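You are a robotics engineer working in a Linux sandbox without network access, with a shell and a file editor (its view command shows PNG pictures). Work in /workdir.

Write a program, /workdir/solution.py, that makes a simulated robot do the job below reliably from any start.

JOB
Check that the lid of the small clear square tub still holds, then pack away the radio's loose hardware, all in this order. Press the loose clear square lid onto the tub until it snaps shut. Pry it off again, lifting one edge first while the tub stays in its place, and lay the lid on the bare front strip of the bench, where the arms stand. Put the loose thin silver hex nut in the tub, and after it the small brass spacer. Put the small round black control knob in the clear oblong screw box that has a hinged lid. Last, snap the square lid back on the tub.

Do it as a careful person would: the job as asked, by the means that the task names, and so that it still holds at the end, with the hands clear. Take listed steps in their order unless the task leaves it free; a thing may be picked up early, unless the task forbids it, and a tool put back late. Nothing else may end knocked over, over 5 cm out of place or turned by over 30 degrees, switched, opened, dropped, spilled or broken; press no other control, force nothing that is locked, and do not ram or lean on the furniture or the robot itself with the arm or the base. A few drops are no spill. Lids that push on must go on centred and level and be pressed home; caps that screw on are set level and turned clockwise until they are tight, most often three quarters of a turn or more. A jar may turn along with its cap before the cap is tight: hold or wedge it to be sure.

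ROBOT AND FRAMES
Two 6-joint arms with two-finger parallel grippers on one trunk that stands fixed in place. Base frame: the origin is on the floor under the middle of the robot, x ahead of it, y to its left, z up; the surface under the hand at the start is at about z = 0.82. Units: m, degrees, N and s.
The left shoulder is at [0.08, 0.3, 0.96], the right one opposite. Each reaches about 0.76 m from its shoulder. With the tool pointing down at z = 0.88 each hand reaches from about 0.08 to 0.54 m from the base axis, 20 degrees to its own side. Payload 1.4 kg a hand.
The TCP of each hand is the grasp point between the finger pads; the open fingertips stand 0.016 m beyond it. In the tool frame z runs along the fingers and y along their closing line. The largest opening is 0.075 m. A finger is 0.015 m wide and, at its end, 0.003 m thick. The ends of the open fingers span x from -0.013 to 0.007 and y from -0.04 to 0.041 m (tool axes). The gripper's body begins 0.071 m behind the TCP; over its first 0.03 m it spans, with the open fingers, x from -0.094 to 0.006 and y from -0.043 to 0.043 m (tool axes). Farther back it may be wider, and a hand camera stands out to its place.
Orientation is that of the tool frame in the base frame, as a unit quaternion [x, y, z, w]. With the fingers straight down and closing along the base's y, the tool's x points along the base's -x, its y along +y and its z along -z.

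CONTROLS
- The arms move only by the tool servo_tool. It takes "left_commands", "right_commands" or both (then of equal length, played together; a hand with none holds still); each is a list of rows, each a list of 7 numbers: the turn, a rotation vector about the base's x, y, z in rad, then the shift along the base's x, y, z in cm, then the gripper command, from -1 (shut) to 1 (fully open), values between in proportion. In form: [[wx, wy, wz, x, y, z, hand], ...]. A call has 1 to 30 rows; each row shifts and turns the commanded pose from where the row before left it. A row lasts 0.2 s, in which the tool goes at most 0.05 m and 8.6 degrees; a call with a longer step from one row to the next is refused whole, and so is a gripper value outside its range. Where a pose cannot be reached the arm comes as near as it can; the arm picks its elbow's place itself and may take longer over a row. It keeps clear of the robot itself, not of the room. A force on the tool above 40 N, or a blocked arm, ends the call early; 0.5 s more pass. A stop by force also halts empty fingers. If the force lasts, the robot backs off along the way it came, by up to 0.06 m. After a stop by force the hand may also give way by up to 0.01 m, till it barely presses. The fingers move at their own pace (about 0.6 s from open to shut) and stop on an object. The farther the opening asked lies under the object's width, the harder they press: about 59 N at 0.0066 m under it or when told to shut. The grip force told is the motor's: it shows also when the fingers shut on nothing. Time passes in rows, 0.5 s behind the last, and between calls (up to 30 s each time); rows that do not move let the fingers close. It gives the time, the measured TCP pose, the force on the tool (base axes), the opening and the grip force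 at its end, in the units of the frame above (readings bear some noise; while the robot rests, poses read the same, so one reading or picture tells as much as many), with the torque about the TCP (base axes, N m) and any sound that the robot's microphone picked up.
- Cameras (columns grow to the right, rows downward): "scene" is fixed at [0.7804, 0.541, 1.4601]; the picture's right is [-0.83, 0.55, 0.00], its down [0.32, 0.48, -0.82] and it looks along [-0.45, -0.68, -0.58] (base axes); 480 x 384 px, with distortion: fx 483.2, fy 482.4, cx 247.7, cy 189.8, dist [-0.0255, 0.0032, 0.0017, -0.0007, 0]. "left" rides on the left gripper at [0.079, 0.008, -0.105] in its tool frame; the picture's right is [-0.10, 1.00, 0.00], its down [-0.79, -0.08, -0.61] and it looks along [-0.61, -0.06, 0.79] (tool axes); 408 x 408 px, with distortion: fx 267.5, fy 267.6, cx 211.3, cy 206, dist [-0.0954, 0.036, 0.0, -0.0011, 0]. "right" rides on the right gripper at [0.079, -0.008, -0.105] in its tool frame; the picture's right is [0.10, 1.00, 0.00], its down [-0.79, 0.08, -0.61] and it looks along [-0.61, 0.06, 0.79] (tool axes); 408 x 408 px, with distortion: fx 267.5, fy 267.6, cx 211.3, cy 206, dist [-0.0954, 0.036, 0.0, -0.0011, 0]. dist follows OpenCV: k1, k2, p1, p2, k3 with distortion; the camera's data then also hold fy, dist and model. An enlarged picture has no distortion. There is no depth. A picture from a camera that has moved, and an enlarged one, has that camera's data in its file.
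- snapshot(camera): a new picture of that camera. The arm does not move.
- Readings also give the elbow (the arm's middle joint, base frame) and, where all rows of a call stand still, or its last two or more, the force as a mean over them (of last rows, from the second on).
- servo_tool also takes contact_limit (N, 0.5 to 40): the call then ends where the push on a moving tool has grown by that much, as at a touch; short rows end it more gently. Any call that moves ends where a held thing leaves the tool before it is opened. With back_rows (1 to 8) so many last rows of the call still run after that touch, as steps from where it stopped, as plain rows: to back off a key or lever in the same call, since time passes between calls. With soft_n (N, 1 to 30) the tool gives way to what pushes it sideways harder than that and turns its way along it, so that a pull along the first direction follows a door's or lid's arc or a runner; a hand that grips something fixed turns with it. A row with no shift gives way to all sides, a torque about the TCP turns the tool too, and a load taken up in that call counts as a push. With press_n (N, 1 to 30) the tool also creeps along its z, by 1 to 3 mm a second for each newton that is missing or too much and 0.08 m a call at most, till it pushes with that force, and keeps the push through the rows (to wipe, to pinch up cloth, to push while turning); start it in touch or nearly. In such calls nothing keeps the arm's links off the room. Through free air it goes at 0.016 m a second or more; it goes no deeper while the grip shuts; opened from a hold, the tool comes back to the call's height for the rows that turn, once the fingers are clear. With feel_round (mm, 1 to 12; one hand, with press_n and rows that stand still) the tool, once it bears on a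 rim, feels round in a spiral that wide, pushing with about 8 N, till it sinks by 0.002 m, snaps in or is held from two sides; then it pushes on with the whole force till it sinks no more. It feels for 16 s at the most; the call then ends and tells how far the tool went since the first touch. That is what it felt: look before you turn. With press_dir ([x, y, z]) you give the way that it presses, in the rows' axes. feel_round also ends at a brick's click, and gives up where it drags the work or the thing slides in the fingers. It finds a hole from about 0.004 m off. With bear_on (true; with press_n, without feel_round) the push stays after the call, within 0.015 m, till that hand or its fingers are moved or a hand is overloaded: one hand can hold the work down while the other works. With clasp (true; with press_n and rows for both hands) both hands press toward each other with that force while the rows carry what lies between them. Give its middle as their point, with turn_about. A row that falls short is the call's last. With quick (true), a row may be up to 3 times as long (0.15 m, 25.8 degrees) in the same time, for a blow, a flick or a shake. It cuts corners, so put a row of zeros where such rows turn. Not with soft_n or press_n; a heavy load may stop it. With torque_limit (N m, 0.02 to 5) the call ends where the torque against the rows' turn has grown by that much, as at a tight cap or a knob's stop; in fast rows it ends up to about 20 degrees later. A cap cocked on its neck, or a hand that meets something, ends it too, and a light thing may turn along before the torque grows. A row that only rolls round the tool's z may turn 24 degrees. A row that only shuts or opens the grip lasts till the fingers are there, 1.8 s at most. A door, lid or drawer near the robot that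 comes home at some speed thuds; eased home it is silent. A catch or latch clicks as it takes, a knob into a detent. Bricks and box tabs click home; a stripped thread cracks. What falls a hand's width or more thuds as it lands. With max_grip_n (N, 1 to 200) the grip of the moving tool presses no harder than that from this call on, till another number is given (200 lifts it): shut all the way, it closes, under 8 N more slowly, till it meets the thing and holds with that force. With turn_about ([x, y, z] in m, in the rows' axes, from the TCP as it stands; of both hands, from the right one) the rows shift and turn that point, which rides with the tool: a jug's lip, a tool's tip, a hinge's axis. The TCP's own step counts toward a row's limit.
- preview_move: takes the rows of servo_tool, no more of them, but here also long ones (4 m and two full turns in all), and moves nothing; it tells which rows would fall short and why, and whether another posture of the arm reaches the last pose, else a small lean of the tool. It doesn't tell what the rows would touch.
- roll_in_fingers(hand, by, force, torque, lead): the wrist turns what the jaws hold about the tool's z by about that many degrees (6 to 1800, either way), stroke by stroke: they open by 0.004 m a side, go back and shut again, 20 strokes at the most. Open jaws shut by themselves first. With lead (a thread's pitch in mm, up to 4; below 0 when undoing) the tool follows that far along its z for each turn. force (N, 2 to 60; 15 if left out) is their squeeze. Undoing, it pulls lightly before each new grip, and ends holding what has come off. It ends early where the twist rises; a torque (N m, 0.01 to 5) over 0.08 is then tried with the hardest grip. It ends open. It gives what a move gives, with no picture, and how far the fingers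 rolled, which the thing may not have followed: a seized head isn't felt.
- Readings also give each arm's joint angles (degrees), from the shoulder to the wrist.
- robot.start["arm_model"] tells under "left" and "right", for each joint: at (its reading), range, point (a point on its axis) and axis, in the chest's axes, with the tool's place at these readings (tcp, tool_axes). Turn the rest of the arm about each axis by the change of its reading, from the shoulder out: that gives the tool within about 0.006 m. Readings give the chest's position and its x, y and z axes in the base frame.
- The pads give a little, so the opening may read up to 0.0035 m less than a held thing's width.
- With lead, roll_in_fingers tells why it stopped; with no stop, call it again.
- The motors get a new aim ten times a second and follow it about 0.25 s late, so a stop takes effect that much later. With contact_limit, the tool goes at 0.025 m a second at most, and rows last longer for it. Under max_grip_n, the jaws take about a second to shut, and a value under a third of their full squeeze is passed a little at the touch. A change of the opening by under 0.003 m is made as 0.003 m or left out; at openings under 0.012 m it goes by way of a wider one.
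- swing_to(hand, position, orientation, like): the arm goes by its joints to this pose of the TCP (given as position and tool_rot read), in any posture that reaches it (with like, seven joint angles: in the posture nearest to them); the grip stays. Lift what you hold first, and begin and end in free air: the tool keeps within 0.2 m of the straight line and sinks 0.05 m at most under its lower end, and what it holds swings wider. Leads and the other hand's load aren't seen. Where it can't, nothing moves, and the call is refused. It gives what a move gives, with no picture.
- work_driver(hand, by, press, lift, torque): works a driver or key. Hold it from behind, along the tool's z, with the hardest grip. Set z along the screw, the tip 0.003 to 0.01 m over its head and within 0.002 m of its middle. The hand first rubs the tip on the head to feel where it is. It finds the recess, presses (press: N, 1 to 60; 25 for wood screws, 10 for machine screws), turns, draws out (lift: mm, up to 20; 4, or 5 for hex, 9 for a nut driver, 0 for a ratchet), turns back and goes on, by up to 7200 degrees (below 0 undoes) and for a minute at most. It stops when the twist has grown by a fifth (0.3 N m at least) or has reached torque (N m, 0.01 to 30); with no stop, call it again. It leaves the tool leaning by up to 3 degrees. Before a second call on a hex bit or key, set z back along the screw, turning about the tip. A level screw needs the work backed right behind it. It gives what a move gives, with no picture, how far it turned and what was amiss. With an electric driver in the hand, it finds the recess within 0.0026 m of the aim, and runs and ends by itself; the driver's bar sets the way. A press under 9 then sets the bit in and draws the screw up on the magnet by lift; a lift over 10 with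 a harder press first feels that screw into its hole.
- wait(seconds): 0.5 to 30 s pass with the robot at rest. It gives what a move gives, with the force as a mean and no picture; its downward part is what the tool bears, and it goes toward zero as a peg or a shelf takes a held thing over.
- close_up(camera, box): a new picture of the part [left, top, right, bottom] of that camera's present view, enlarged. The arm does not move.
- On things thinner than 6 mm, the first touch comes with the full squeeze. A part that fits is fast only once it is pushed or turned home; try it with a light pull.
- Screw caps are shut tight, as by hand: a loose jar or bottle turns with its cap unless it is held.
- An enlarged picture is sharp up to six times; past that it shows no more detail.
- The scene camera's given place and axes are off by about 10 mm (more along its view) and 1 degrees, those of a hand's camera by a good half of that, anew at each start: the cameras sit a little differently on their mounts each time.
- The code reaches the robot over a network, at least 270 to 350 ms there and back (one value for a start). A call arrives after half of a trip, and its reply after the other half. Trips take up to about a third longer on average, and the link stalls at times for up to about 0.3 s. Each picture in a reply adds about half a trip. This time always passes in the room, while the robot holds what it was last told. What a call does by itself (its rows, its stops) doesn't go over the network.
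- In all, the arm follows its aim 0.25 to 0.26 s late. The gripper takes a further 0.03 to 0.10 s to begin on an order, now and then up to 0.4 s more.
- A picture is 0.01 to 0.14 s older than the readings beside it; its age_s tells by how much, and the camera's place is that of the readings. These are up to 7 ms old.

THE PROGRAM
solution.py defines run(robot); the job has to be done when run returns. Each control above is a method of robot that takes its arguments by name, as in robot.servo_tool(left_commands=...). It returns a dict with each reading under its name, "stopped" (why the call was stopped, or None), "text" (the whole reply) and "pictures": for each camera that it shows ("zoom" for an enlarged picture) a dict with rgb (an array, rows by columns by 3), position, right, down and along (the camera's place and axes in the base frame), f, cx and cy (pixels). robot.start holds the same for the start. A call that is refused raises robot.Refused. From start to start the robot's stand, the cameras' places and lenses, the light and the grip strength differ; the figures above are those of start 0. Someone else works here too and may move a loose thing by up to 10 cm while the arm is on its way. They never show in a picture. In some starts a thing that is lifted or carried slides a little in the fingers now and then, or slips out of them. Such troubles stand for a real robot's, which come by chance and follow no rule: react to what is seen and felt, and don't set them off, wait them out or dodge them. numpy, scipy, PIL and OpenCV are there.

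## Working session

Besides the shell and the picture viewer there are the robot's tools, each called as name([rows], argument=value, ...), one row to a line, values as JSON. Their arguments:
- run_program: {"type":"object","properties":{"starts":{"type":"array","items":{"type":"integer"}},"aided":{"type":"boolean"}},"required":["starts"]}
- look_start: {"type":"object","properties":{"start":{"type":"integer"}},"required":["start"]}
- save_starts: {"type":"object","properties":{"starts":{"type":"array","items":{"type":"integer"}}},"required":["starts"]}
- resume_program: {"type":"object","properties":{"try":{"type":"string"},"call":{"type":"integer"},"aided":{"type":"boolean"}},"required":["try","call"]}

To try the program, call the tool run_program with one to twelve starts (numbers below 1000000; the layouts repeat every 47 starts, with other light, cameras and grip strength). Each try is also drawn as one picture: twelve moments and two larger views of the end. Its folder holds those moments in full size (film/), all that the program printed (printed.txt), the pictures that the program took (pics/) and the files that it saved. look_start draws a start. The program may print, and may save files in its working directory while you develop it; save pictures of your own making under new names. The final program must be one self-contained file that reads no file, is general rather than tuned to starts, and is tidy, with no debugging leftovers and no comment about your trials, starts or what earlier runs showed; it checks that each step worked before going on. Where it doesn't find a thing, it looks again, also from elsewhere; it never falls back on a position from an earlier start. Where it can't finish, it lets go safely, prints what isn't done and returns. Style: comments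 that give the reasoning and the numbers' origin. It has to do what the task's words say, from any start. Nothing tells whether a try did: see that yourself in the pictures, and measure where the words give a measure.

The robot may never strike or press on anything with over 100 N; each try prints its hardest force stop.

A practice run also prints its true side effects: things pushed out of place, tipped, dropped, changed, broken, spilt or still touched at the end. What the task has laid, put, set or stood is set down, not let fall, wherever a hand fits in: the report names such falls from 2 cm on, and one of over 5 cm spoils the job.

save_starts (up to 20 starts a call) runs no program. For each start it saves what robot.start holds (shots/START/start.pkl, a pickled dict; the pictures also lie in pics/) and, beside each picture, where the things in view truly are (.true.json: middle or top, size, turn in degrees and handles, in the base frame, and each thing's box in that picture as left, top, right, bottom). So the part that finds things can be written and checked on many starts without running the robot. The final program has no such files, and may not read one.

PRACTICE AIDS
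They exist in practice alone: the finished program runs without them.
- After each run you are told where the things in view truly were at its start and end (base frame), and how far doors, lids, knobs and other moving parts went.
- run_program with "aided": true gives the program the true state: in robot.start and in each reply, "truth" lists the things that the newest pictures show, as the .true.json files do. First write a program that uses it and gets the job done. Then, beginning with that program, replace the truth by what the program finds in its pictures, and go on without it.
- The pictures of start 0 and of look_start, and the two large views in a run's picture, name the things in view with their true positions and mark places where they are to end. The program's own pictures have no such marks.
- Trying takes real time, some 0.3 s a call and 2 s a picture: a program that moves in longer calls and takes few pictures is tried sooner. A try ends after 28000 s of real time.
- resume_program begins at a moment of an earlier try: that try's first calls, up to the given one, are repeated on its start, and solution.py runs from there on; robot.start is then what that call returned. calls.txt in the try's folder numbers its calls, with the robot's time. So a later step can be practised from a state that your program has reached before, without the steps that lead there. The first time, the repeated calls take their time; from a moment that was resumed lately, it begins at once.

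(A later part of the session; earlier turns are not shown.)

```bash
cd /workdir && cat src/30_things.py src/31_parts.py src/35_room.py
```

```text
# ------------------------------------------------------------------ things in pictures

class Seen:
    """Where a thing was seen: its middle, its heading in degrees, and how clear the sight was."""

    def __init__(self, centre, yaw=0.0, score=0.0, tilt=np.eye(3)):
        self.centre, self.yaw, self.score, self.tilt = np.array(centre, float), yaw, score, tilt
        self.rise = np.zeros(3)

    def axes(self):
        return self.tilt @ about("z", self.yaw)


def top_down(view, centre, half, step):
    """The view laid onto a level patch, as log brightness (so contrasts are ratios), and its grid."""
    grid = level_grid(np.asarray(centre, float), half, step)
    return np.log(view.sample(view.gray, grid) + 5), grid


class Outline:
    """A rounded rectangle that shows as a bright line (a clear rim) or as a bright face (the lid)."""

    def __init__(self, size, line):
        self.size, self.line = np.array(size), line
        self.straight = self.size - 0.014            # the corners are rounded by 5 to 7 mm

    def answer(self, profile, step):
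        """How much each place along axis 0, which runs outwards, looks like this outline."""
        reach = round((0.0015 if self.line else 0.001) / step)
        inner, outer = np.roll(profile, reach, 0), np.roll(profile, -reach, 0)
        return profile - np.maximum(inner, outer) if self.line else inner - outer

    def search(self, view, centre, half):
        """The best place in a level patch. The score, up to 1, is that of its two weakest sides."""
        step = 0.0005
        top, grid = top_down(view, centre, half + self.size.max() / 2, step)
        top, middle, best = blur(top, 0.8), (len(top) - 1) / 2, Seen(centre, 0, -1)
        for yaw in range(0, 90 if self.size[0] == self.size[1] else 180, 2):
            warp = cv2.getRotationMatrix2D((middle, middle), yaw, 1)
            turned, sides = cv2.warpAffine(top, warp, top.shape), []
            for axis, image in enumerate([turned.T, turned]):
                for sign in (1, -1):
                    # Clipped at its usual contrast, so that a glint counts for no more than an edge.
                    edge = np.clip(self.answer(cv2.blur(image[::sign], (7, 1)), step) / (0.1 if self.line else 0.16), -1, 1)
                    edge = cv2.blur(edge, (round(self.straight[1 - axis] / step), 1))
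                    edge = np.roll(cv2.dilate(edge, np.ones((3, 1))), -round(self.size[axis] / 2 / step), 0)[::sign]
                    sides.append(edge if axis else edge.T)
            pairs = [sides[i] + sides[j] for i in range(4) for j in range(i)]
            score = np.min(pairs, axis=0) / 2
            _, peak, _, place = cv2.minMaxLoc(score)
            if peak > best.score:
                pixel = cv2.invertAffineTransform(warp) @ [*place, 1]
                best = Seen(grid[0, 0] + np.r_[pixel * step, 0], yaw, peak)
        return best

    def measure(self, view, centre, axes, window):
        """Points on the outline, near where it is expected, for five pieces of each side.
        Each is (place along the side, side's normal, distance out, contrast) in the thing's plane."""
        step, found = 0.00005, []
        across = np.arange(-window - 0.0015, window + 0.0015, step)
        for normal in np.array([[1, 0], [0, 1], [-1, 0], [0, -1]]):
            along = np.array([-normal[1], normal[0]])
            out, length = abs(normal) @ self.size / 2, abs(along) @ self.straight
            run = np.linspace(-length / 2, length / 2, 200)
            flat = (out + across)[:, None, None] * normal + run[None, :, None] * along
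            strip = np.log(view.sample(view.gray, centre + flat @ axes[:, :2].T) + 5)
            profiles = cv2.GaussianBlur(strip.reshape(len(across), 5, -1).mean(axis=2), (1, 0), 0, sigmaY=5)
            if self.line:
                answers = self.answer(profiles, step)
            else:
                answers = np.roll(profiles, 10, 0) - np.roll(profiles, -10, 0)
            answers = answers[30:-30]
            for place, peak, contrast in zip(run.reshape(5, -1).mean(axis=1), answers.argmax(axis=0), answers.max(axis=0)):
                if contrast > 0.04 and 0 < peak < len(answers) - 1:
                    found.append([place, *normal, across[30 + peak], contrast])
        return np.array(found).reshape(-1, 5)

    def fit(self, view, centre, axes, level=True):
        """Fit the outline in space; its known size gives its distance. Returns its middle, its axes
        and the contrasts of those of the 20 pieces that bear the fit out."""
        for window in (0.003, 0.002, 0.0012):
            found = self.measure(view, centre, axes, window)
            if len(found) < 8:
                return centre, axes, np.zeros(0)
            place, normal, out = found[:, 0], found[:, 1:3], found[:, 3]
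            points = normal * self.size / 2 + place[:, None] * normal[:, ::-1] * [-1, 1]
            # A point that stands above the plane shows farther from the camera's foot.
            eye = (view.t - centre) @ axes
            lift = np.sum((points - eye[:2]) * normal, axis=1) / eye[2]
            A = np.c_[normal, lift, lift * points[:, 1], -lift * points[:, 0], -place]
            stay = np.r_[0.01, 0.01, 0.03, np.full(2, 1.0 if level else 0.001), 0.001]
            x = least_squares(lambda x: np.r_[A @ x - out, x * stay], np.zeros(6),
                              x_scale="jac", loss="cauchy", f_scale=0.0003).x
            centre, axes = centre + axes @ x[:3], axes @ turn(x[3:] * [not level, not level, 1])
        return centre, axes, found[np.abs(A @ x - out) < 0.0004, 4]

    def find(self, view, centre, half):
        """Search and fit. The place is put on the searched plane; `rise` tells how far above that
        plane the outline lies by its size."""
        rough = self.search(view, centre, half)
        middle, axes, pieces = self.fit(view, rough.centre, rough.axes())
        ray = middle - view.t
        seen = Seen(view.t + ray * (centre[2] - view.t[2]) / ray[2], heading(axes[:, 0]),
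                    np.sqrt(max(rough.score, 0) * len(pieces) / 20))
        seen.rise = middle - seen.centre
        return seen


TUB_HEIGHT, LID_HEIGHT, BOX_HEIGHT = 0.024, 0.0045, 0.026
TUB_RIM = Outline((0.0589, 0.0589), line=True)       # the middle of the 1 mm wall
LID_FACE = Outline((0.0618, 0.0618), line=False)     # the milky top; the skirt is 63 mm wide
BOX_RIM = Outline((0.080, 0.056), line=True)
LID_SKIRT = Outline((0.0618, 0.0618), line=True)     # the skirt's lower edge, 4 mm under the face


def find_lid(view, centre, half):
    """The lid is milky: its face is over 0.24 brighter than the bench, the tub's floor under 0.17."""
    seen = LID_FACE.find(view, centre, half)
    top, grid = top_down(view, seen.centre, 0.05, 0.0005)
    out = np.abs((grid - seen.centre) @ seen.axes()).max(axis=2)
    contrast = np.percentile(blur(top, 2)[out < 0.025], 35) - np.percentile(top[abs(out - 0.039) < 0.003], 60)
    seen.score *= np.interp(contrast, (0.1, 0.21), (0, 1))
    return seen


def fit_tilted_lid(view, centre, axes, pivot):
    """The middle and axes of the lid's face, if it is near this pose but may have slid, and tilted
    about the axis `pivot`; else None.

    Seen aslant, the lid has several parallel edges, and a fit may catch the wrong one. The right
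    fit also has the skirt's line where that belongs."""
    best, most = None, 23                            # of 40 pieces; the fingers hide some
    for slide, tilt in sorted(product(range(-6, 7, 2), range(-15, 16, 3)), key=np.linalg.norm):
        middle, face, pieces = LID_FACE.fit(view, centre + UP * slide / 1e3, turn(pivot * np.radians(tilt)) @ axes,
                                            level=False)
        support = len(pieces) + len(LID_SKIRT.measure(view, middle - face[:, 2] * 0.004, face, 0.0008))
        if support > most + 1:
            best, most = (middle, face), support
        if most >= 33:
            break
    return best


def find_fallen_lid(view, centre, half):
    """A lid that has slipped may lie on the tub's rim or lean on something. This searches all poses
    for a milky square with a step in brightness all round."""
    light = np.log(blur(view.gray, 0.001 * view.K[0, 0] / np.linalg.norm(view.t - centre)) + 5)
    ticks = np.linspace(-0.024, 0.024, 7)
    face = np.array(list(product(ticks[::2], ticks[::2], [0])))
    inner, outer = (np.concatenate([np.c_[np.full(7, out), ticks, np.zeros(7)] @ about("z", yaw)
                                    for yaw in range(0, 360, 90)]) for out in (0.029, 0.034))

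    def poses(x):                                    # x, y, its lowest edge's height, two tilts, its heading
        axes = turn(x[3:5].T @ np.eye(2, 3)) @ turn(np.outer(x[5], UP))
        return np.c_[x[:2].T, BENCH + LID_HEIGHT + x[2] + 0.03 * np.abs(axes[:, 2, :2]).sum(axis=1)], axes

    def misfit(x):
        middle, axes = poses(x)
        on, inside, outside = (view.sample(light, points @ axes.transpose(0, 2, 1) + middle[:, None])
                               for points in (face, inner, outer))
        milky = np.percentile(on, 25, axis=1) - np.percentile(outside, 40, axis=1)
        # A step of over 0.7 is that to a black finger, or to nothing at the picture's edge.
        return -(np.interp(inside - outside, (-0.16, 0.16, 0.6, 0.8), (-1, 1, 1, 0)).mean(axis=1)
                 + np.interp(milky, (0, 0.24, 0.6, 0.8), (0, 1, 1, 0)))

    bounds = [*(centre[:2, None] + [-half, half]), (0, TUB_HEIGHT + 0.002), (-0.6, 0.6), (-0.6, 0.6), (-0.9, 0.9)]
    found = min((evolve(misfit, bounds, strategy="rand1bin", popsize=20, maxiter=300, seed=seed) for seed in range(2)),
                key=lambda result: result.fun)
    rough = [part[0] for part in poses(found.x[:, None])]
    middle, axes, pieces = LID_FACE.fit(view, *rough, level=False)
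    if abs(middle[2] - rough[0][2]) > 0.008:         # seen edge on, its skirt makes it seem large and near
        middle, axes = rough
    tilt = turn(np.cross(UP, axes[:, 2]) / np.sinc(np.arccos(min(axes[2, 2], 1)) / np.pi))
    return Seen(middle, heading(tilt.T @ axes[:, 0]), min(-found.fun - 1, np.sum(pieces < 0.7) / 19), tilt)


def find_nut(view, centre, half):
    """The nut shows as a bright ring, 13.4 mm across. Inside and outside of it, either the bench
    is darker or, on the tub's pale floor, the nut's own edge."""
    step = 0.0003
    top, grid = top_down(view, centre, half + 0.01, step)
    top, sectors = blur(top, 0.8), []
    for angle in np.radians(np.arange(0, 360, 15)):
        hole, bore, ring, edge, around = (
            np.roll(top, np.round(-radius / step * np.array([np.sin(angle), np.cos(angle)])).astype(int), (0, 1))
            for radius in (0.005, 0.0057, 0.0067, 0.0078, 0.009))
        beside = np.maximum(np.minimum(hole, bore), np.minimum(edge, around))
        sectors.append(np.clip((ring - beside - 0.02) / 0.06, -1, 1))
    _, score, _, place = cv2.minMaxLoc(blur(np.mean(sectors, axis=0), 1))
    centre = grid[place[1], place[0]]
    # Along a circle through its six corners, the brightness rises and falls six times.
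    angles = np.radians(np.arange(360))
    circles = np.array([0.0072, 0.0075, 0.0078])[:, None, None] * np.c_[np.cos(angles), np.sin(angles), 0 * angles]
    corner = np.angle(view.sample(view.gray, centre + circles).mean(axis=0) @ np.exp(6j * angles)) / 6
    return Seen(centre, np.degrees(corner), score)


def blobs(mask, grid, areas):
    """The convex outlines (x, y in m) of a mask's patches that have an area in the given range."""
    step = grid[0, 1, 0] - grid[0, 0, 0]
    contours, _ = cv2.findContours(mask.astype(np.uint8), cv2.RETR_EXTERNAL, cv2.CHAIN_APPROX_SIMPLE)
    return [(grid[0, 0, :2] + cv2.convexHull(contour)[:, 0] * step).astype(np.float32)
            for contour in contours if areas[0] < cv2.contourArea(contour) * step ** 2 < areas[1]]


def overlap(a, b):
    """The share of two convex outlines' joint area that both cover."""
    both = cv2.intersectConvexConvex(np.float32(a * 1e3), np.float32(b * 1e3))[0] * 1e-6
    return both / (cv2.contourArea(a) + cv2.contourArea(b) - both)


def cylinder_outline(view, centre, axis, length, radius):
    """The outline that a cylinder has in a view, laid onto the level plane through its middle."""
    across = np.linalg.svd(np.array([axis]))[2][1:]
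    angles = np.radians(np.arange(0, 360, 20))
    ring = radius * np.c_[np.cos(angles), np.sin(angles)] @ across
    rays = centre - view.t + np.r_[ring + axis * length / 2, ring - axis * length / 2]
    return cv2.convexHull(np.float32((view.t + rays * (centre[2] - view.t[2]) / rays[:, 2:])[:, :2]))[:, 0]


def best_cylinder(view, outlines, height, length, radius, upright):
    """The outline that is most like a cylinder's; its score is the overlap."""
    best = Seen(np.zeros(3))
    for outline in outlines:
        middle, sides, yaw = cv2.minAreaRect(outline * 1e3)
        centre = np.array([middle[0] / 1e3, middle[1] / 1e3, height])
        for yaw in [0] if upright else (yaw + 90 * (sides[1] > sides[0]) + np.arange(-12, 13, 3)):
            axis = UP if upright else about("z", yaw)[:, 0]
            score = overlap(outline, cylinder_outline(view, centre, axis, length, radius))
            if score > best.score:
                best = Seen(centre, yaw, score)
    return best


def find_spacer(view, centre, half):
    """The spacer is a rod, 20 by 6 mm, far yellower than the bench in any light."""
    grid = level_grid(centre, half + 0.012, 0.0003)
    red, green, blue = np.log(blur(view.sample(view.rgb, grid), 1) + 5).transpose(2, 0, 1)
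    yellow = (red + green) / 2 - blue
    yellow -= np.median(yellow[blue > np.log(6)]) if blue.max() > np.log(6) else 0
    return best_cylinder(view, blobs(yellow > 0.3, grid, (6e-5, 4e-4)), centre[2], 0.02, 0.003, upright=False)


def find_knob(view, centre, half):
    """The knob is a drum, 17 mm wide and 14 mm high, under half as bright as the bench about it."""
    top, grid = top_down(view, centre, half + 0.03, 0.0005)
    top[cv2.erode(top, np.ones((3, 3))) < np.log(6)] = np.percentile(top, 90)        # outside the picture
    around = cv2.medianBlur(np.uint8(top * 40), 121) / 40
    return best_cylinder(view, blobs(blur(top, 1) < around - 0.55, grid, (1.8e-4, 1.2e-3)),
                         centre[2], 0.014, 0.0085, upright=True)


def find_newcomer(before, after, centre, half):
    """Where a dark thing, over 6 mm thick, has turned up between two pictures of a fixed camera."""
    (old, grid), (new, _) = (top_down(view, centre, half, 0.0005) for view in (before, after))
    darker = (blur(old - new, 2) > 0.2) & (cv2.erode(new, np.ones((9, 9))) > np.log(6))
    darker = cv2.morphologyEx(np.uint8(darker), cv2.MORPH_OPEN, np.ones((13, 13))) > 0
    # The knob covers 300 square mm; a third of it may be all that shows past the box's open lid.
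    return Seen(np.median(grid[darker], axis=0), score=1) if darker.sum() > 400 else Seen(centre)


def box_distance(points, centre, half, axes):
    """How far points lie outside a box; below 0 inside."""
    out = np.abs((points - centre) @ axes) - half
    return np.linalg.norm(np.maximum(out, 0), axis=-1) + np.minimum(out.max(axis=-1), 0)


class Thing:
    """A thing of the job: its size, how it is found and gripped, and where it was last seen."""

    def __init__(self, name, size, sight, finder, sure, grips=()):
        self.name, self.size = name, np.array(size)
        self.sight, self.level = sight, BENCH + sight    # how far over its foot, and how high, the finder sees it
        self.finder, self.sure = finder, sure        # `sure` is a score that clutter does not reach
        self.grips = grips                           # (heading of the hand against its own, width)
        self.seen = None

    @property
    def foot(self):
        return self.seen.centre - self.seen.tilt[:, 2] * self.sight

    def spot(self, view, centre=None, half=0.13):
        """What looks most like it in a view, about `centre` or in all of it."""
        centre = view.ground(self.level) if centre is None else centre
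        return self.finder(view, np.r_[centre[:2], self.level], half)

    def spot_again(self, view, half):
        """The same about the place where it was last."""
        seen = self.spot(view, self.foot, half)
        if self.name == "lid" and seen.score < self.sure:
            return find_fallen_lid(view, self.seen.centre, min(half, 0.08))
        return seen

    def accept(self, seen):
        if seen.score >= self.sure:
            self.seen = seen
        return seen.score >= self.sure

    def distance(self, points):
        return box_distance(points, self.foot + UP * self.size[2] / 2, self.size / 2, self.seen.axes())

    def holds(self, point):
        """Whether a point lies within its walls, seen from above."""
        return self.distance(np.r_[point[:2], BENCH + self.size[2] / 2]) < -0.002


# ------------------------------------------------------------------ room to move

def hand_points(gap):
    """Points on the gripper's surface, in tool axes, as measured in pictures of it."""
    points = []
    # A finger is a wedge that widens by 43 degrees towards -x and thickens by 18 degrees.
    for back in np.arange(0, 0.081, 0.004):
        points += product(np.linspace(-min(TIP_HALF + 0.93 * back, 0.08), TIP_HALF, 3),
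                          np.outer([-1, 1], gap / 2 + np.array([0, 0.002 + 0.3 * back])).ravel(), [TIP - back])
    wide = max(0.045, gap / 2 + 0.033)               # the open fingers' carriages stand out of the body
    points += product(np.linspace(-0.094, 0.006, 6), np.linspace(-wide, wide, 7), (-0.064, -0.087))
    points += product((0.072, 0.1), (-0.022, 0, 0.022), (-0.101, -0.129))                   # the camera
    points += [(-0.044 + 0.03 * np.cos(a), 0.03 * np.sin(a), z)                             # the wrist
               for a, z in product(np.arange(0, 6, 0.5), (-0.11, -0.15, -0.19))]
    return np.array(points)


def pinch(point, R):
    """The TCP at which the fingertips reach down to `point` and take what lies there between them.
    A leaning hand has one corner of its tips lowest, and grips near that corner."""
    lowest = min((R @ [side * TIP_HALF, 0, TIP])[2] for side in (-1, 1))
    middle = R @ [np.clip(-R[2, 0] * 0.008, -0.004, 0.004), 0, TIP]
    return point - [middle[0], middle[1], lowest]


def open_ground(view):
    """1 where a view shows bench or mat: the largest patch that is not dark, green or glaring."""
    red, green, blue = np.log(blur(view.rgb, 1) + 5).transpose(2, 0, 1)
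    light, green = (red + green + blue) / 3, green - (red + blue) / 2
    light -= np.percentile(light, 70)
    ground = (light > -0.65) & (blur(light, 2) < 0.3) & (green < np.median(green) + 0.08)
    ground = cv2.morphologyEx(ground.astype(np.uint8), cv2.MORPH_OPEN, np.ones((5, 5)))
    _, labels, stats, _ = cv2.connectedComponentsWithStats(ground, connectivity=4)
    return np.float32(labels == 1 + np.argmax(stats[1:, cv2.CC_STAT_AREA]))


class Clutter:
    """The radio and the other dark things on the bench. Space is free where any view sees through
    it to open ground; the rest counts as filled, up to the radio's height."""
    CELL, HEIGHT = 0.003, 0.048
    CORNER = np.array([0.3, -0.45, BENCH])           # the arms' own plinth lies nearer than this

    def __init__(self, views, loose):
        cells = np.stack(np.meshgrid(np.arange(200), np.arange(300), np.arange(32), indexing="ij"), -1)
        points = self.CORNER + cells * self.CELL
        filled = points[..., 2] < BENCH + self.HEIGHT + 1e-6
        for view in views:
            filled &= view.sample(open_ground(view), points.reshape(200, -1, 3)).reshape(filled.shape) < 0.5
        for thing in loose:                          # these may move, so they are kept track of apart
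            filled &= thing.distance(points) > 0.012
        filled = np.logical_or.accumulate(filled[..., ::-1], axis=2)[..., ::-1]
        self.field = (ndimage.distance_transform_edt(~filled) - ndimage.distance_transform_edt(filled)) * self.CELL

    def distance(self, points):
        cells = np.moveaxis((points - self.CORNER) / self.CELL, -1, 0)
        return ndimage.map_coordinates(self.field, cells, order=1, mode="nearest")


def plan_drop(arm, knob, box, clutter):
    """The joint angles that hold the knob (a point in tool axes) lowest over the box's floor, with
    the hand clear of all else, and the fall that is left then; None and no end if there are none.

    The box stands at the very end of the arm's reach, behind the radio, so this is searched for
    among all postures."""
    hand, axes = hand_points(0.027), box.seen.axes()
    far = np.sign(axes[0, 1])                        # its lid stands open along the far side
    (long, wide, high), thin = box.size / 2, 0.001
    walls = [([side * long, 0, high], [thin, wide, high]) for side in (-1, 1)]
    walls += [([0, side * wide, high], [long, thin, high]) for side in (-1, 1)]
    # The shoulder lowers the hand on an arc, which passes 4 mm nearer to that lid than it ends.
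    walls += [([0, far * (wide + 0.01), 0.056], [long, 0.01, 0.03])]
    pan = np.radians(heading(box.foot - arm.chain.points[0])) * np.sign(arm.chain.axes[0, 2])
    error = arm.error(np.r_[pan, np.radians([80, 30, 15, 90, 0])])

    def judge(postures):
        p, R = arm.chain.many(postures.T)
        p, R = p + error[:3], turn(error[3:]) @ R
        points, middle = hand @ R.transpose(0, 2, 1) + p[:, None], p + R @ knob
        inside = box.size[:2] / 2 - 0.0105 - np.abs((middle - box.foot) @ axes)[:, :2]    # wall and knob
        local = (points - box.foot) @ axes
        gaps = [box_distance(local, *wall, np.eye(3)).min(axis=1) for wall in walls]
        gaps += [clutter.distance(points).min(axis=1), points[..., 2].min(axis=1) - BENCH - 0.002]
        # With the closing line steeper than 35 degrees, the knob could stay on the lower finger.
        short = np.c_[0.004 - np.transpose(gaps), 0.006 - inside, (np.abs(R[:, 2, 1]) - 0.57) * 0.1]
        fall = middle[:, 2] - BENCH - 0.011
        # Out here the hand may be 5 mm from where it is reckoned, so more room is worth some fall.
        # So is a bent elbow: 0.5 mm for each degree.
        spare = np.minimum(inside.min(axis=1), 0.015) / 3 + np.minimum(np.min(gaps, axis=0), 0.008)
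        spare += 0.03 * np.minimum(postures[2], np.radians(42))
        return np.maximum(fall, 0.015) + 2 * np.maximum(fall - 0.04, 0) - spare, np.maximum(short, 0).sum(axis=1), fall

    # With the elbow under 22 degrees, the robot's own solver goes astray; 30 leave room for slack.
    bounds = np.c_[np.r_[pan - 0.3, np.radians([45, 30, -40, 40])], np.r_[pan + 0.3, np.radians([105, 90, 70, 140])]]
    rolls = np.linspace(arm.chain.low[5] + 0.1, arm.chain.high[5] - 0.1, 4)
    found = [evolve(lambda q: np.dot([1, 8, 0], judge(q)), [*bounds, roll], popsize=10, maxiter=150, seed=0, tol=0.002)
             for roll in zip(rolls, rolls[1:])]
    q = min(found, key=lambda result: result.fun).x
    _, short, fall = judge(q[:, None])
    return (q, fall[0]) if short[0] < 0.002 else (None, np.inf)
```

```bash
cd /workdir && sed -n 1,330p src/40_job.py
```

```text
# ------------------------------------------------------------------ the job

# Where the left hand looks from (x, y, lean), 0.13 m over the bench; the right hand mirrors them.
# Together they see all that the hands can reach, and each shares speckle with its neighbours.
LOOKOUTS = [(0.36, 0.28, 0), (0.29, 0.27, 0), (0.29, 0.10, 0), (0.40, 0.10, 10), (0.48, 0.11, 22), (0.47, 0.27, 15)]
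HOVER = 0.045                # of the fingertips over the bench: above the tub, with the bench in clear view
SHUT_HEIGHT = 0.0252         # of the tub with its lid snapped on; a loose lid lies 3 mm higher
TRIES = 4                    # of each step


def lookouts(arm):
    return [(np.array([x, y * arm.side, 0.95]), tool_axes(0, lean)) for x, y, lean in LOOKOUTS]


def hover(point, R, height=HOVER):
    """A TCP over a point, and a little past it so that the fingers do not hide what lies there."""
    return pinch(point + UP * height + np.cross(R[:, 1], UP) * 0.015, R)


def pry_grips(shut, along, edge):
    """The poses of the hand that lifts the lid's edge towards `edge`, and of the one that holds the tub.

    They come from the two ends of `along`, leaning 45 degrees, which leaves 9 mm between their
    bodies. The lifter's tips end 2 mm under the lid's skirt. The lid overhangs the tub, so the holder
    is rolled by 14 degrees: one pad takes the wall low down under the edge that is to rise, the
    other the opposite side at the lid's height, 8 mm from its tip."""
    corner = np.array([TIP_HALF, 0, TIP])
    lifter = tool_axes(heading(-along), 45)
    holder = turn(np.cross(UP, edge) * np.radians(14)) @ tool_axes(heading(along), 45)
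    low, high = edge * 0.03 + UP * 0.0025, -edge * 0.0315 + UP * 0.0245
    middle = low - holder[:, 1] * ((low - high) @ holder[:, 1]) / 2
    return ((shut.foot + along * 0.021 + UP * 0.0185 - lifter @ corner, lifter),
            (shut.foot - along * 0.016 + middle - holder @ corner, holder))


class Load:
    """A thing in a hand: where its foot is and how it is turned, in tool axes."""

    def __init__(self, thing, arm, foot, axes):
        p, R = arm.pose()
        self.thing, self.foot, self.axes = thing, R.T @ (foot - p), R.T @ axes

    def pose_for(self, foot, yaw):
        """The tool's pose that has the thing level at this place."""
        R = about("z", yaw) @ self.axes.T
        return foot - R @ self.foot, R

    def points(self):
        return self.foot + np.array(list(product((-0.5, 0, 0.5), (-0.5, 0, 0.5), [0]))) * self.thing.size @ self.axes.T


class Job:
    def __init__(self, link):
        self.link, self.bench = link, BenchMap()
        self.arms = [Arm(name, link, self.bench) for name in ("left", "right")]
        self.parked = {arm: False for arm in self.arms}
        square = range(0, 360, 90)
        self.tub = Thing("tub", (0.06, 0.06, TUB_HEIGHT), TUB_HEIGHT, TUB_RIM.find, 0.55)
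        self.shut = Thing("shut tub", (0.063, 0.063, SHUT_HEIGHT), SHUT_HEIGHT, find_lid, 0.65)
        self.lid = Thing("lid", (0.063, 0.063, LID_HEIGHT), LID_HEIGHT, find_lid, 0.8, [(a, 0.063) for a in square])
        # The nut sits steadily with two corners to the pads. Taken otherwise, it turns so and may tip.
        self.nut = Thing("nut", (0.016, 0.016, 0.002), 0.002, find_nut, 0.55, [(a, 0.014) for a in range(30, 360, 60)])
        self.spacer = Thing("spacer", (0.02, 0.006, 0.006), 0.003, find_spacer, 0.76,
                            [(a, 0.02 if a % 180 else 0.006) for a in square])
        self.knob = Thing("knob", (0.017, 0.017, 0.014), 0.007, find_knob, 0.78, [(a, 0.017) for a in range(0, 360, 20)])
        self.box = Thing("screw box", (0.081, 0.057, BOX_HEIGHT), BOX_HEIGHT, BOX_RIM.find, 0.5)
        self.loose = [self.tub, self.lid, self.nut, self.spacer, self.knob]
        self.clutter = self.scene = self.behind = self.front = None
        self.taken = []                              # places on the tub's floor, in its own axes
        self.misses = 0                              # presses in a row that have not snapped the lid on

    @property
    def snapped(self):
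        """The lid is heard to snap as it goes home, and to pop as it comes off."""
        return self.link.heard.rfind("snap") > self.link.heard.rfind("pop")

    # ---- looking

    def survey(self):
        """Map the bench, learn how the arms' readings err, and find everything."""
        shots = []
        for arm in self.arms:
            arm.grip(OPEN)
            for number, pose in enumerate(lookouts(arm)):
                self.go(arm, arm.reach(*pose))
                if number == 0:
                    arm.calibrate_camera()
                shots.append((arm, pose, arm.snapshot(), arm.joints(), *arm.read()))
            self.park(arm)
        views = [shot[2] for shot in shots]
        self.bench.build(views)
        shots = [shot for shot in shots if any(frame.view is shot[2] for frame in self.bench.frames)]
        views = [shot[2] for shot in shots]
        self.learn_from(shots)
        self.mend_scale(shots)
        self.learn_from(shots)
        self.park(*self.arms)
        self.locate_scene_camera()
        for thing in self.loose:
            if not thing.accept(max((thing.spot(view) for view in views), key=lambda seen: seen.score)):
                self.find(thing)
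        self.behind = [self.scene_view([0.7, y, BENCH]) for y in (0, -0.18, 0.18)]
        if not self.box.accept(max((self.box.spot(view) for view in self.behind), key=lambda seen: seen.score)):
            self.find(self.box)
        self.clutter = Clutter(views + self.behind + [self.scene], self.loose)
        self.front = np.percentile(self.bench.shared[:, 0], 0.5)

    def mend_scale(self, shots):
        """The map's scale comes from the readings, to 2 %, and that would put the lid 4 mm off the tub.
        The size of the tub in a sharp picture mends it, or else that of the lid."""
        for thing in (self.tub, self.lid):
            sights = sorted(((thing.spot(view), arm, pose) for arm, pose, view, *_ in shots), key=lambda sight: -sight[0].score)
            for seen, arm, pose in sights[:2]:
                self.travel(arm, arm.reach(*pose))
                view = arm.look()
                seen = thing.spot(arm.zoom(view, seen.centre, 0.05), seen.centre, 0.01)
                if view.located and seen.score > thing.sure + 0.1:
                    return self.bench.rescale(1 - seen.rise[2] / (view.t[2] - thing.level), np.r_[seen.centre[:2], BENCH])

    def learn_from(self, shots):
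        for arm in self.arms:
            arm.errors = []
        for arm, _, *sight in shots:
            arm.learn(*sight)

    def locate_scene_camera(self):
        self.scene = View(self.link.call("snapshot", camera="scene")["pictures"]["scene"])
        for y in (0, -0.12, 0.12):
            view = zoom(self.link, "scene", self.scene, np.array([0.45, y, BENCH]), 0.1)
            if self.bench.locate(view):
                self.scene.R, self.scene.t = view.R, view.t
                return

    def scene_view(self, centre, radius=0.13):
        return zoom(self.link, "scene", self.scene, np.array(centre), radius)

    def watch(self, arm, thing):
        """Look for a thing with a hand's camera: closely where it was, else all over the picture."""
        view = arm.look()
        if thing.seen:
            close = arm.zoom(view, thing.seen.centre, thing.size[0] * 0.65 + 0.015)
            if thing.accept(thing.spot_again(close, 0.015)):
                if not view.located:                 # then its size tells the camera's height
                    arm.rest[:3] -= thing.seen.rise
                return True
        return thing.accept(thing.spot(view))

    def find(self, thing):
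        """Look for a thing with the scene camera: where it was, then all over the bench with the arms
        out of the way. Then from the lookouts, and from beside them, since the fingers hide much."""
        if thing.seen and thing.accept(thing.spot(self.scene_view(thing.foot), thing.foot)):
            return
        self.park(*self.arms)
        if thing.seen and thing.accept(thing.spot_again(self.scene_view(thing.foot), 0.13)):
            return
        for centre in np.array(list(product((0.36, 0.56), (0, -0.2, 0.2), [BENCH]))):
            if thing.accept(thing.spot(self.scene_view(centre), centre)):
                return
        places = [(arm, p, R) for arm in self.arms for p, R in lookouts(arm)]
        if thing.seen:
            places.sort(key=lambda place: np.linalg.norm(place[1] - thing.foot))
        for shift, (arm, p, R) in product((0, 0.04), places):
            self.travel(arm, arm.reach_towards(p + [shift, -shift * arm.side, 0], R))
            if self.watch(arm, thing):
                return
        raise Failed(f"the {thing.name} is nowhere to be seen")

    def still_there(self, arm, thing):
        """Look at a thing from above it; if it has gone elsewhere, find it, and say no."""
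        before = thing.seen
        if not self.watch(arm, thing):
            self.find(thing)
            return False
        return np.linalg.norm(thing.seen.centre - before.centre) < 0.012

    # ---- moving

    def clearance(self, points, skip=()):
        held = [arm.load.thing for arm in self.arms if arm.load]
        distances = [thing.distance(points) for thing in self.loose if thing.seen and thing not in [*skip, *held]]
        return np.min(distances + [self.clutter.distance(points) if self.clutter else points[:, 2] - BENCH - 0.05])

    def rate(self, arm, p, R, gap, skip=()):
        """How good a pose is for work: up to 1 each for room in the joints and about the hand."""
        room = arm.room(p, R)
        if room > 2:
            room = min(room, arm.room(hover(p, R), R))
        if room <= 2:
            return -np.inf
        free = self.clearance(hand_points(gap) @ R.T + p, skip)
        # Leaning by over 50 degrees, the hand's camera comes down to the fingertips' level.
        return min(room / 20, 1) + min(free / 0.012, 1) - max(lean_of(R) - 50, 0) / 5

    def go(self, arm, goal):
        self.parked[arm] = False
        arm.drive(goal, pace=0.03)

    def travel(self, arm, goal, alone=True):
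        """Go up, across at the lowest height that clears everything, and down to a posture."""
        if alone:
            self.park(*(other for other in self.arms if other is not arm))
        body = np.r_[hand_points(arm.gap()), arm.load.points() if arm.load else np.zeros((0, 3))]

        def body_at(q):
            p, R = arm.pose_at(q)
            return p + body @ R.T

        ends = arm.joints(), goal
        for height in (0.035, 0.05, 0.07, 0.1):
            rises = [max(0, BENCH + height - body_at(q)[:, 2].min()) for q in ends]
            over = [arm.raised(q, rise) for q, rise in zip(ends, rises)]
            swept = np.concatenate([body_at(q) for q in np.linspace(*over, 15)])
            if min(self.clearance(swept), swept[:, 2].min() - BENCH - 0.01) > 0.01:
                break
        if rises[0] > 0.001:
            arm.drive(over[0], pace=0.015)
        self.go(arm, over[1])
        if rises[1] > 0.001:
            arm.drive(goal, pace=0.015)
        self.check_load(arm)

    def park(self, *arms):
        """Out of the other arm's way and out of the scene camera's sight of the work."""
        for arm in arms:
            if not self.parked[arm]:
                self.travel(arm, arm.reach(np.array([0.3, 0.36 * arm.side, 0.95]), tool_axes()), alone=False)
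                self.parked[arm] = True

    # ---- holding

    def check_load(self, arm):
        if arm.load and arm.gap() < arm.load.thing.size[1] * 0.9 - 0.003:
            raise Failed(f"the {arm.load.thing.name} has slipped out of the fingers")

    def release(self, arm, opening):
        """Open the fingers; the thing is then taken to lie under them."""
        if arm.load:
            p, R = arm.pose()
            thing, place = arm.load.thing, p + R @ arm.load.foot
            thing.seen = Seen([*place[:2], thing.level], heading(R @ arm.load.axes[:, 0]))
        arm.load = None
        arm.grip(min(opening, OPEN))

    def choose_grip(self, thing, leans, goals):
        """The arm, the hand's axes and the width that serve best both here and at one of the goals."""
        options = []
        for arm, lean in product(self.arms, leans):
            there = goals(arm, lean)
            for angle, width in thing.grips if there > -np.inf else ():
                R = thing.seen.tilt @ tool_axes(thing.seen.yaw + angle, lean)
                here = self.rate(arm, pinch(thing.foot, R), R, min(width + 0.014, OPEN), [thing])
                # Among equals: the lean named first, the narrower grip, the nearer arm.
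                liking = -0.012 * abs(lean - leans[0]) - 5 * width + 0.3 * arm.side * thing.foot[1]
                options.append((here + there + liking, arm, angle, lean, width))
        if not options or max(option[0] for option in options) == -np.inf:
            raise Failed(f"no hand can take the {thing.name} and bring it to its place")
        return max(options, key=lambda option: option[0])[1:]

    def pick(self, thing, leans, goals, above=-0.005, force=20):
        """Take a thing from the bench with the fingertips this far above it. A command below the bench
        presses them on it with 2 N or so, which a flat thing needs. Returns the arm."""
        for number in range(TRIES):
            arm, angle, lean, width = self.choose_grip(thing, leans, goals)
            yaw = thing.seen.yaw + angle
            arm.grip(OPEN)
            R = tool_axes(yaw, min(lean, 30))        # leaning more, the camera would look along the bench
            self.travel(arm, arm.reach_towards(hover(thing.foot, R), R))
            # What the hand's camera cannot make out is at last taken where the scene camera shows it.
            if number == TRIES - 1 or self.still_there(arm, thing):
                break
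        if thing is not self.lid and self.tub.holds(thing.foot):
            raise Failed(f"the {thing.name} lies in the tub")
        R = thing.seen.tilt @ tool_axes(nearest_angle(thing.seen.yaw + angle, yaw, 360 / len(thing.grips)), lean)
        arm.grip(min(width + 0.014, OPEN))
        near = pinch(thing.foot + UP * max(above, 0.004), R)
        self.travel(arm, arm.reach(near + UP * 0.02, R))
        arm.move(near, R, pace=0.006)
        arm.settle(near, R, flat=0.001, degrees=0.7)
        if np.linalg.norm(arm.miss(near, R)[:3]) > 0.004:
            raise Failed(f"something keeps the fingers from the {thing.name}")
        if above < 0:
            arm.move(pinch(thing.foot + UP * above, R), R, pace=0.003, once=True)
        arm.grip(0.0, max_grip_n=force)
        if not width - 0.0035 < arm.gap() < width + 0.004:
            raise Failed(f"the fingers have not caught the {thing.name}")
        arm.load = Load(thing, arm, thing.foot, thing.seen.axes())
        arm.load.foot[1] = 0                         # the closing fingers centre it
        return arm

    def lay_down(self, arm):
        """Lay what a hand holds on a free place of the bench's bare front strip."""
        load, (here, axes) = arm.load, arm.pose()
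        yaw, options = heading(axes @ load.axes[:, 0]), []
        for back, y, swing in product((0.085, 0.11), np.arange(-0.24, 0.25, 0.04), (0, -20, 20)):
            foot = np.array([self.front + back, y, BENCH])
            p, R = load.pose_for(foot + UP * 0.001, yaw + swing)
            p = p + UP * max(0, pinch(foot + UP * 0.001, R)[2] - p[2])       # the tips may stand out below it
            # 0.08 m from all else leaves room for the open fingers, and for two hands at the tub.
            free = min(self.clearance(np.array([foot + UP * 0.002])) / 0.08, 1)
            score = self.rate(arm, p, R, OPEN) + 2 * free - np.linalg.norm(p - here) - 8 * back - 0.003 * abs(swing)
            options.append((score, p, R))
        _, p, R = max(options, key=lambda option: option[0])
        self.travel(arm, arm.reach(p + UP * 0.015, R))
        arm.look()
        arm.move(p, R, pace=0.005, once=True)
        self.release(arm, arm.gap() + 0.012)
        arm.move(p + UP * HOVER, R)

    def let_go(self):
        """Bring both hands to rest, empty and clear of everything, from whatever they were doing."""
        for arm in self.arms:
            if arm.wound.any():
                play({arm: arm.unwinding()})
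            if arm.load and arm.load.thing is self.lid and self.snapped:
                self.release(arm, OPEN)
            elif arm.load and arm.gap() < arm.load.thing.size[1] * 0.9 - 0.003:
                self.release(arm, 0.012)
            elif not arm.load and arm.opening == 0:
                arm.grip(min(arm.gap() + 0.012, OPEN))
        for arm in sorted(self.arms, key=lambda arm: bool(arm.load)):
            if arm.load:
                self.lay_down(arm)
            self.park(arm)
            arm.grip(OPEN)

    # ---- the steps

    def take_lid(self, goals):
```

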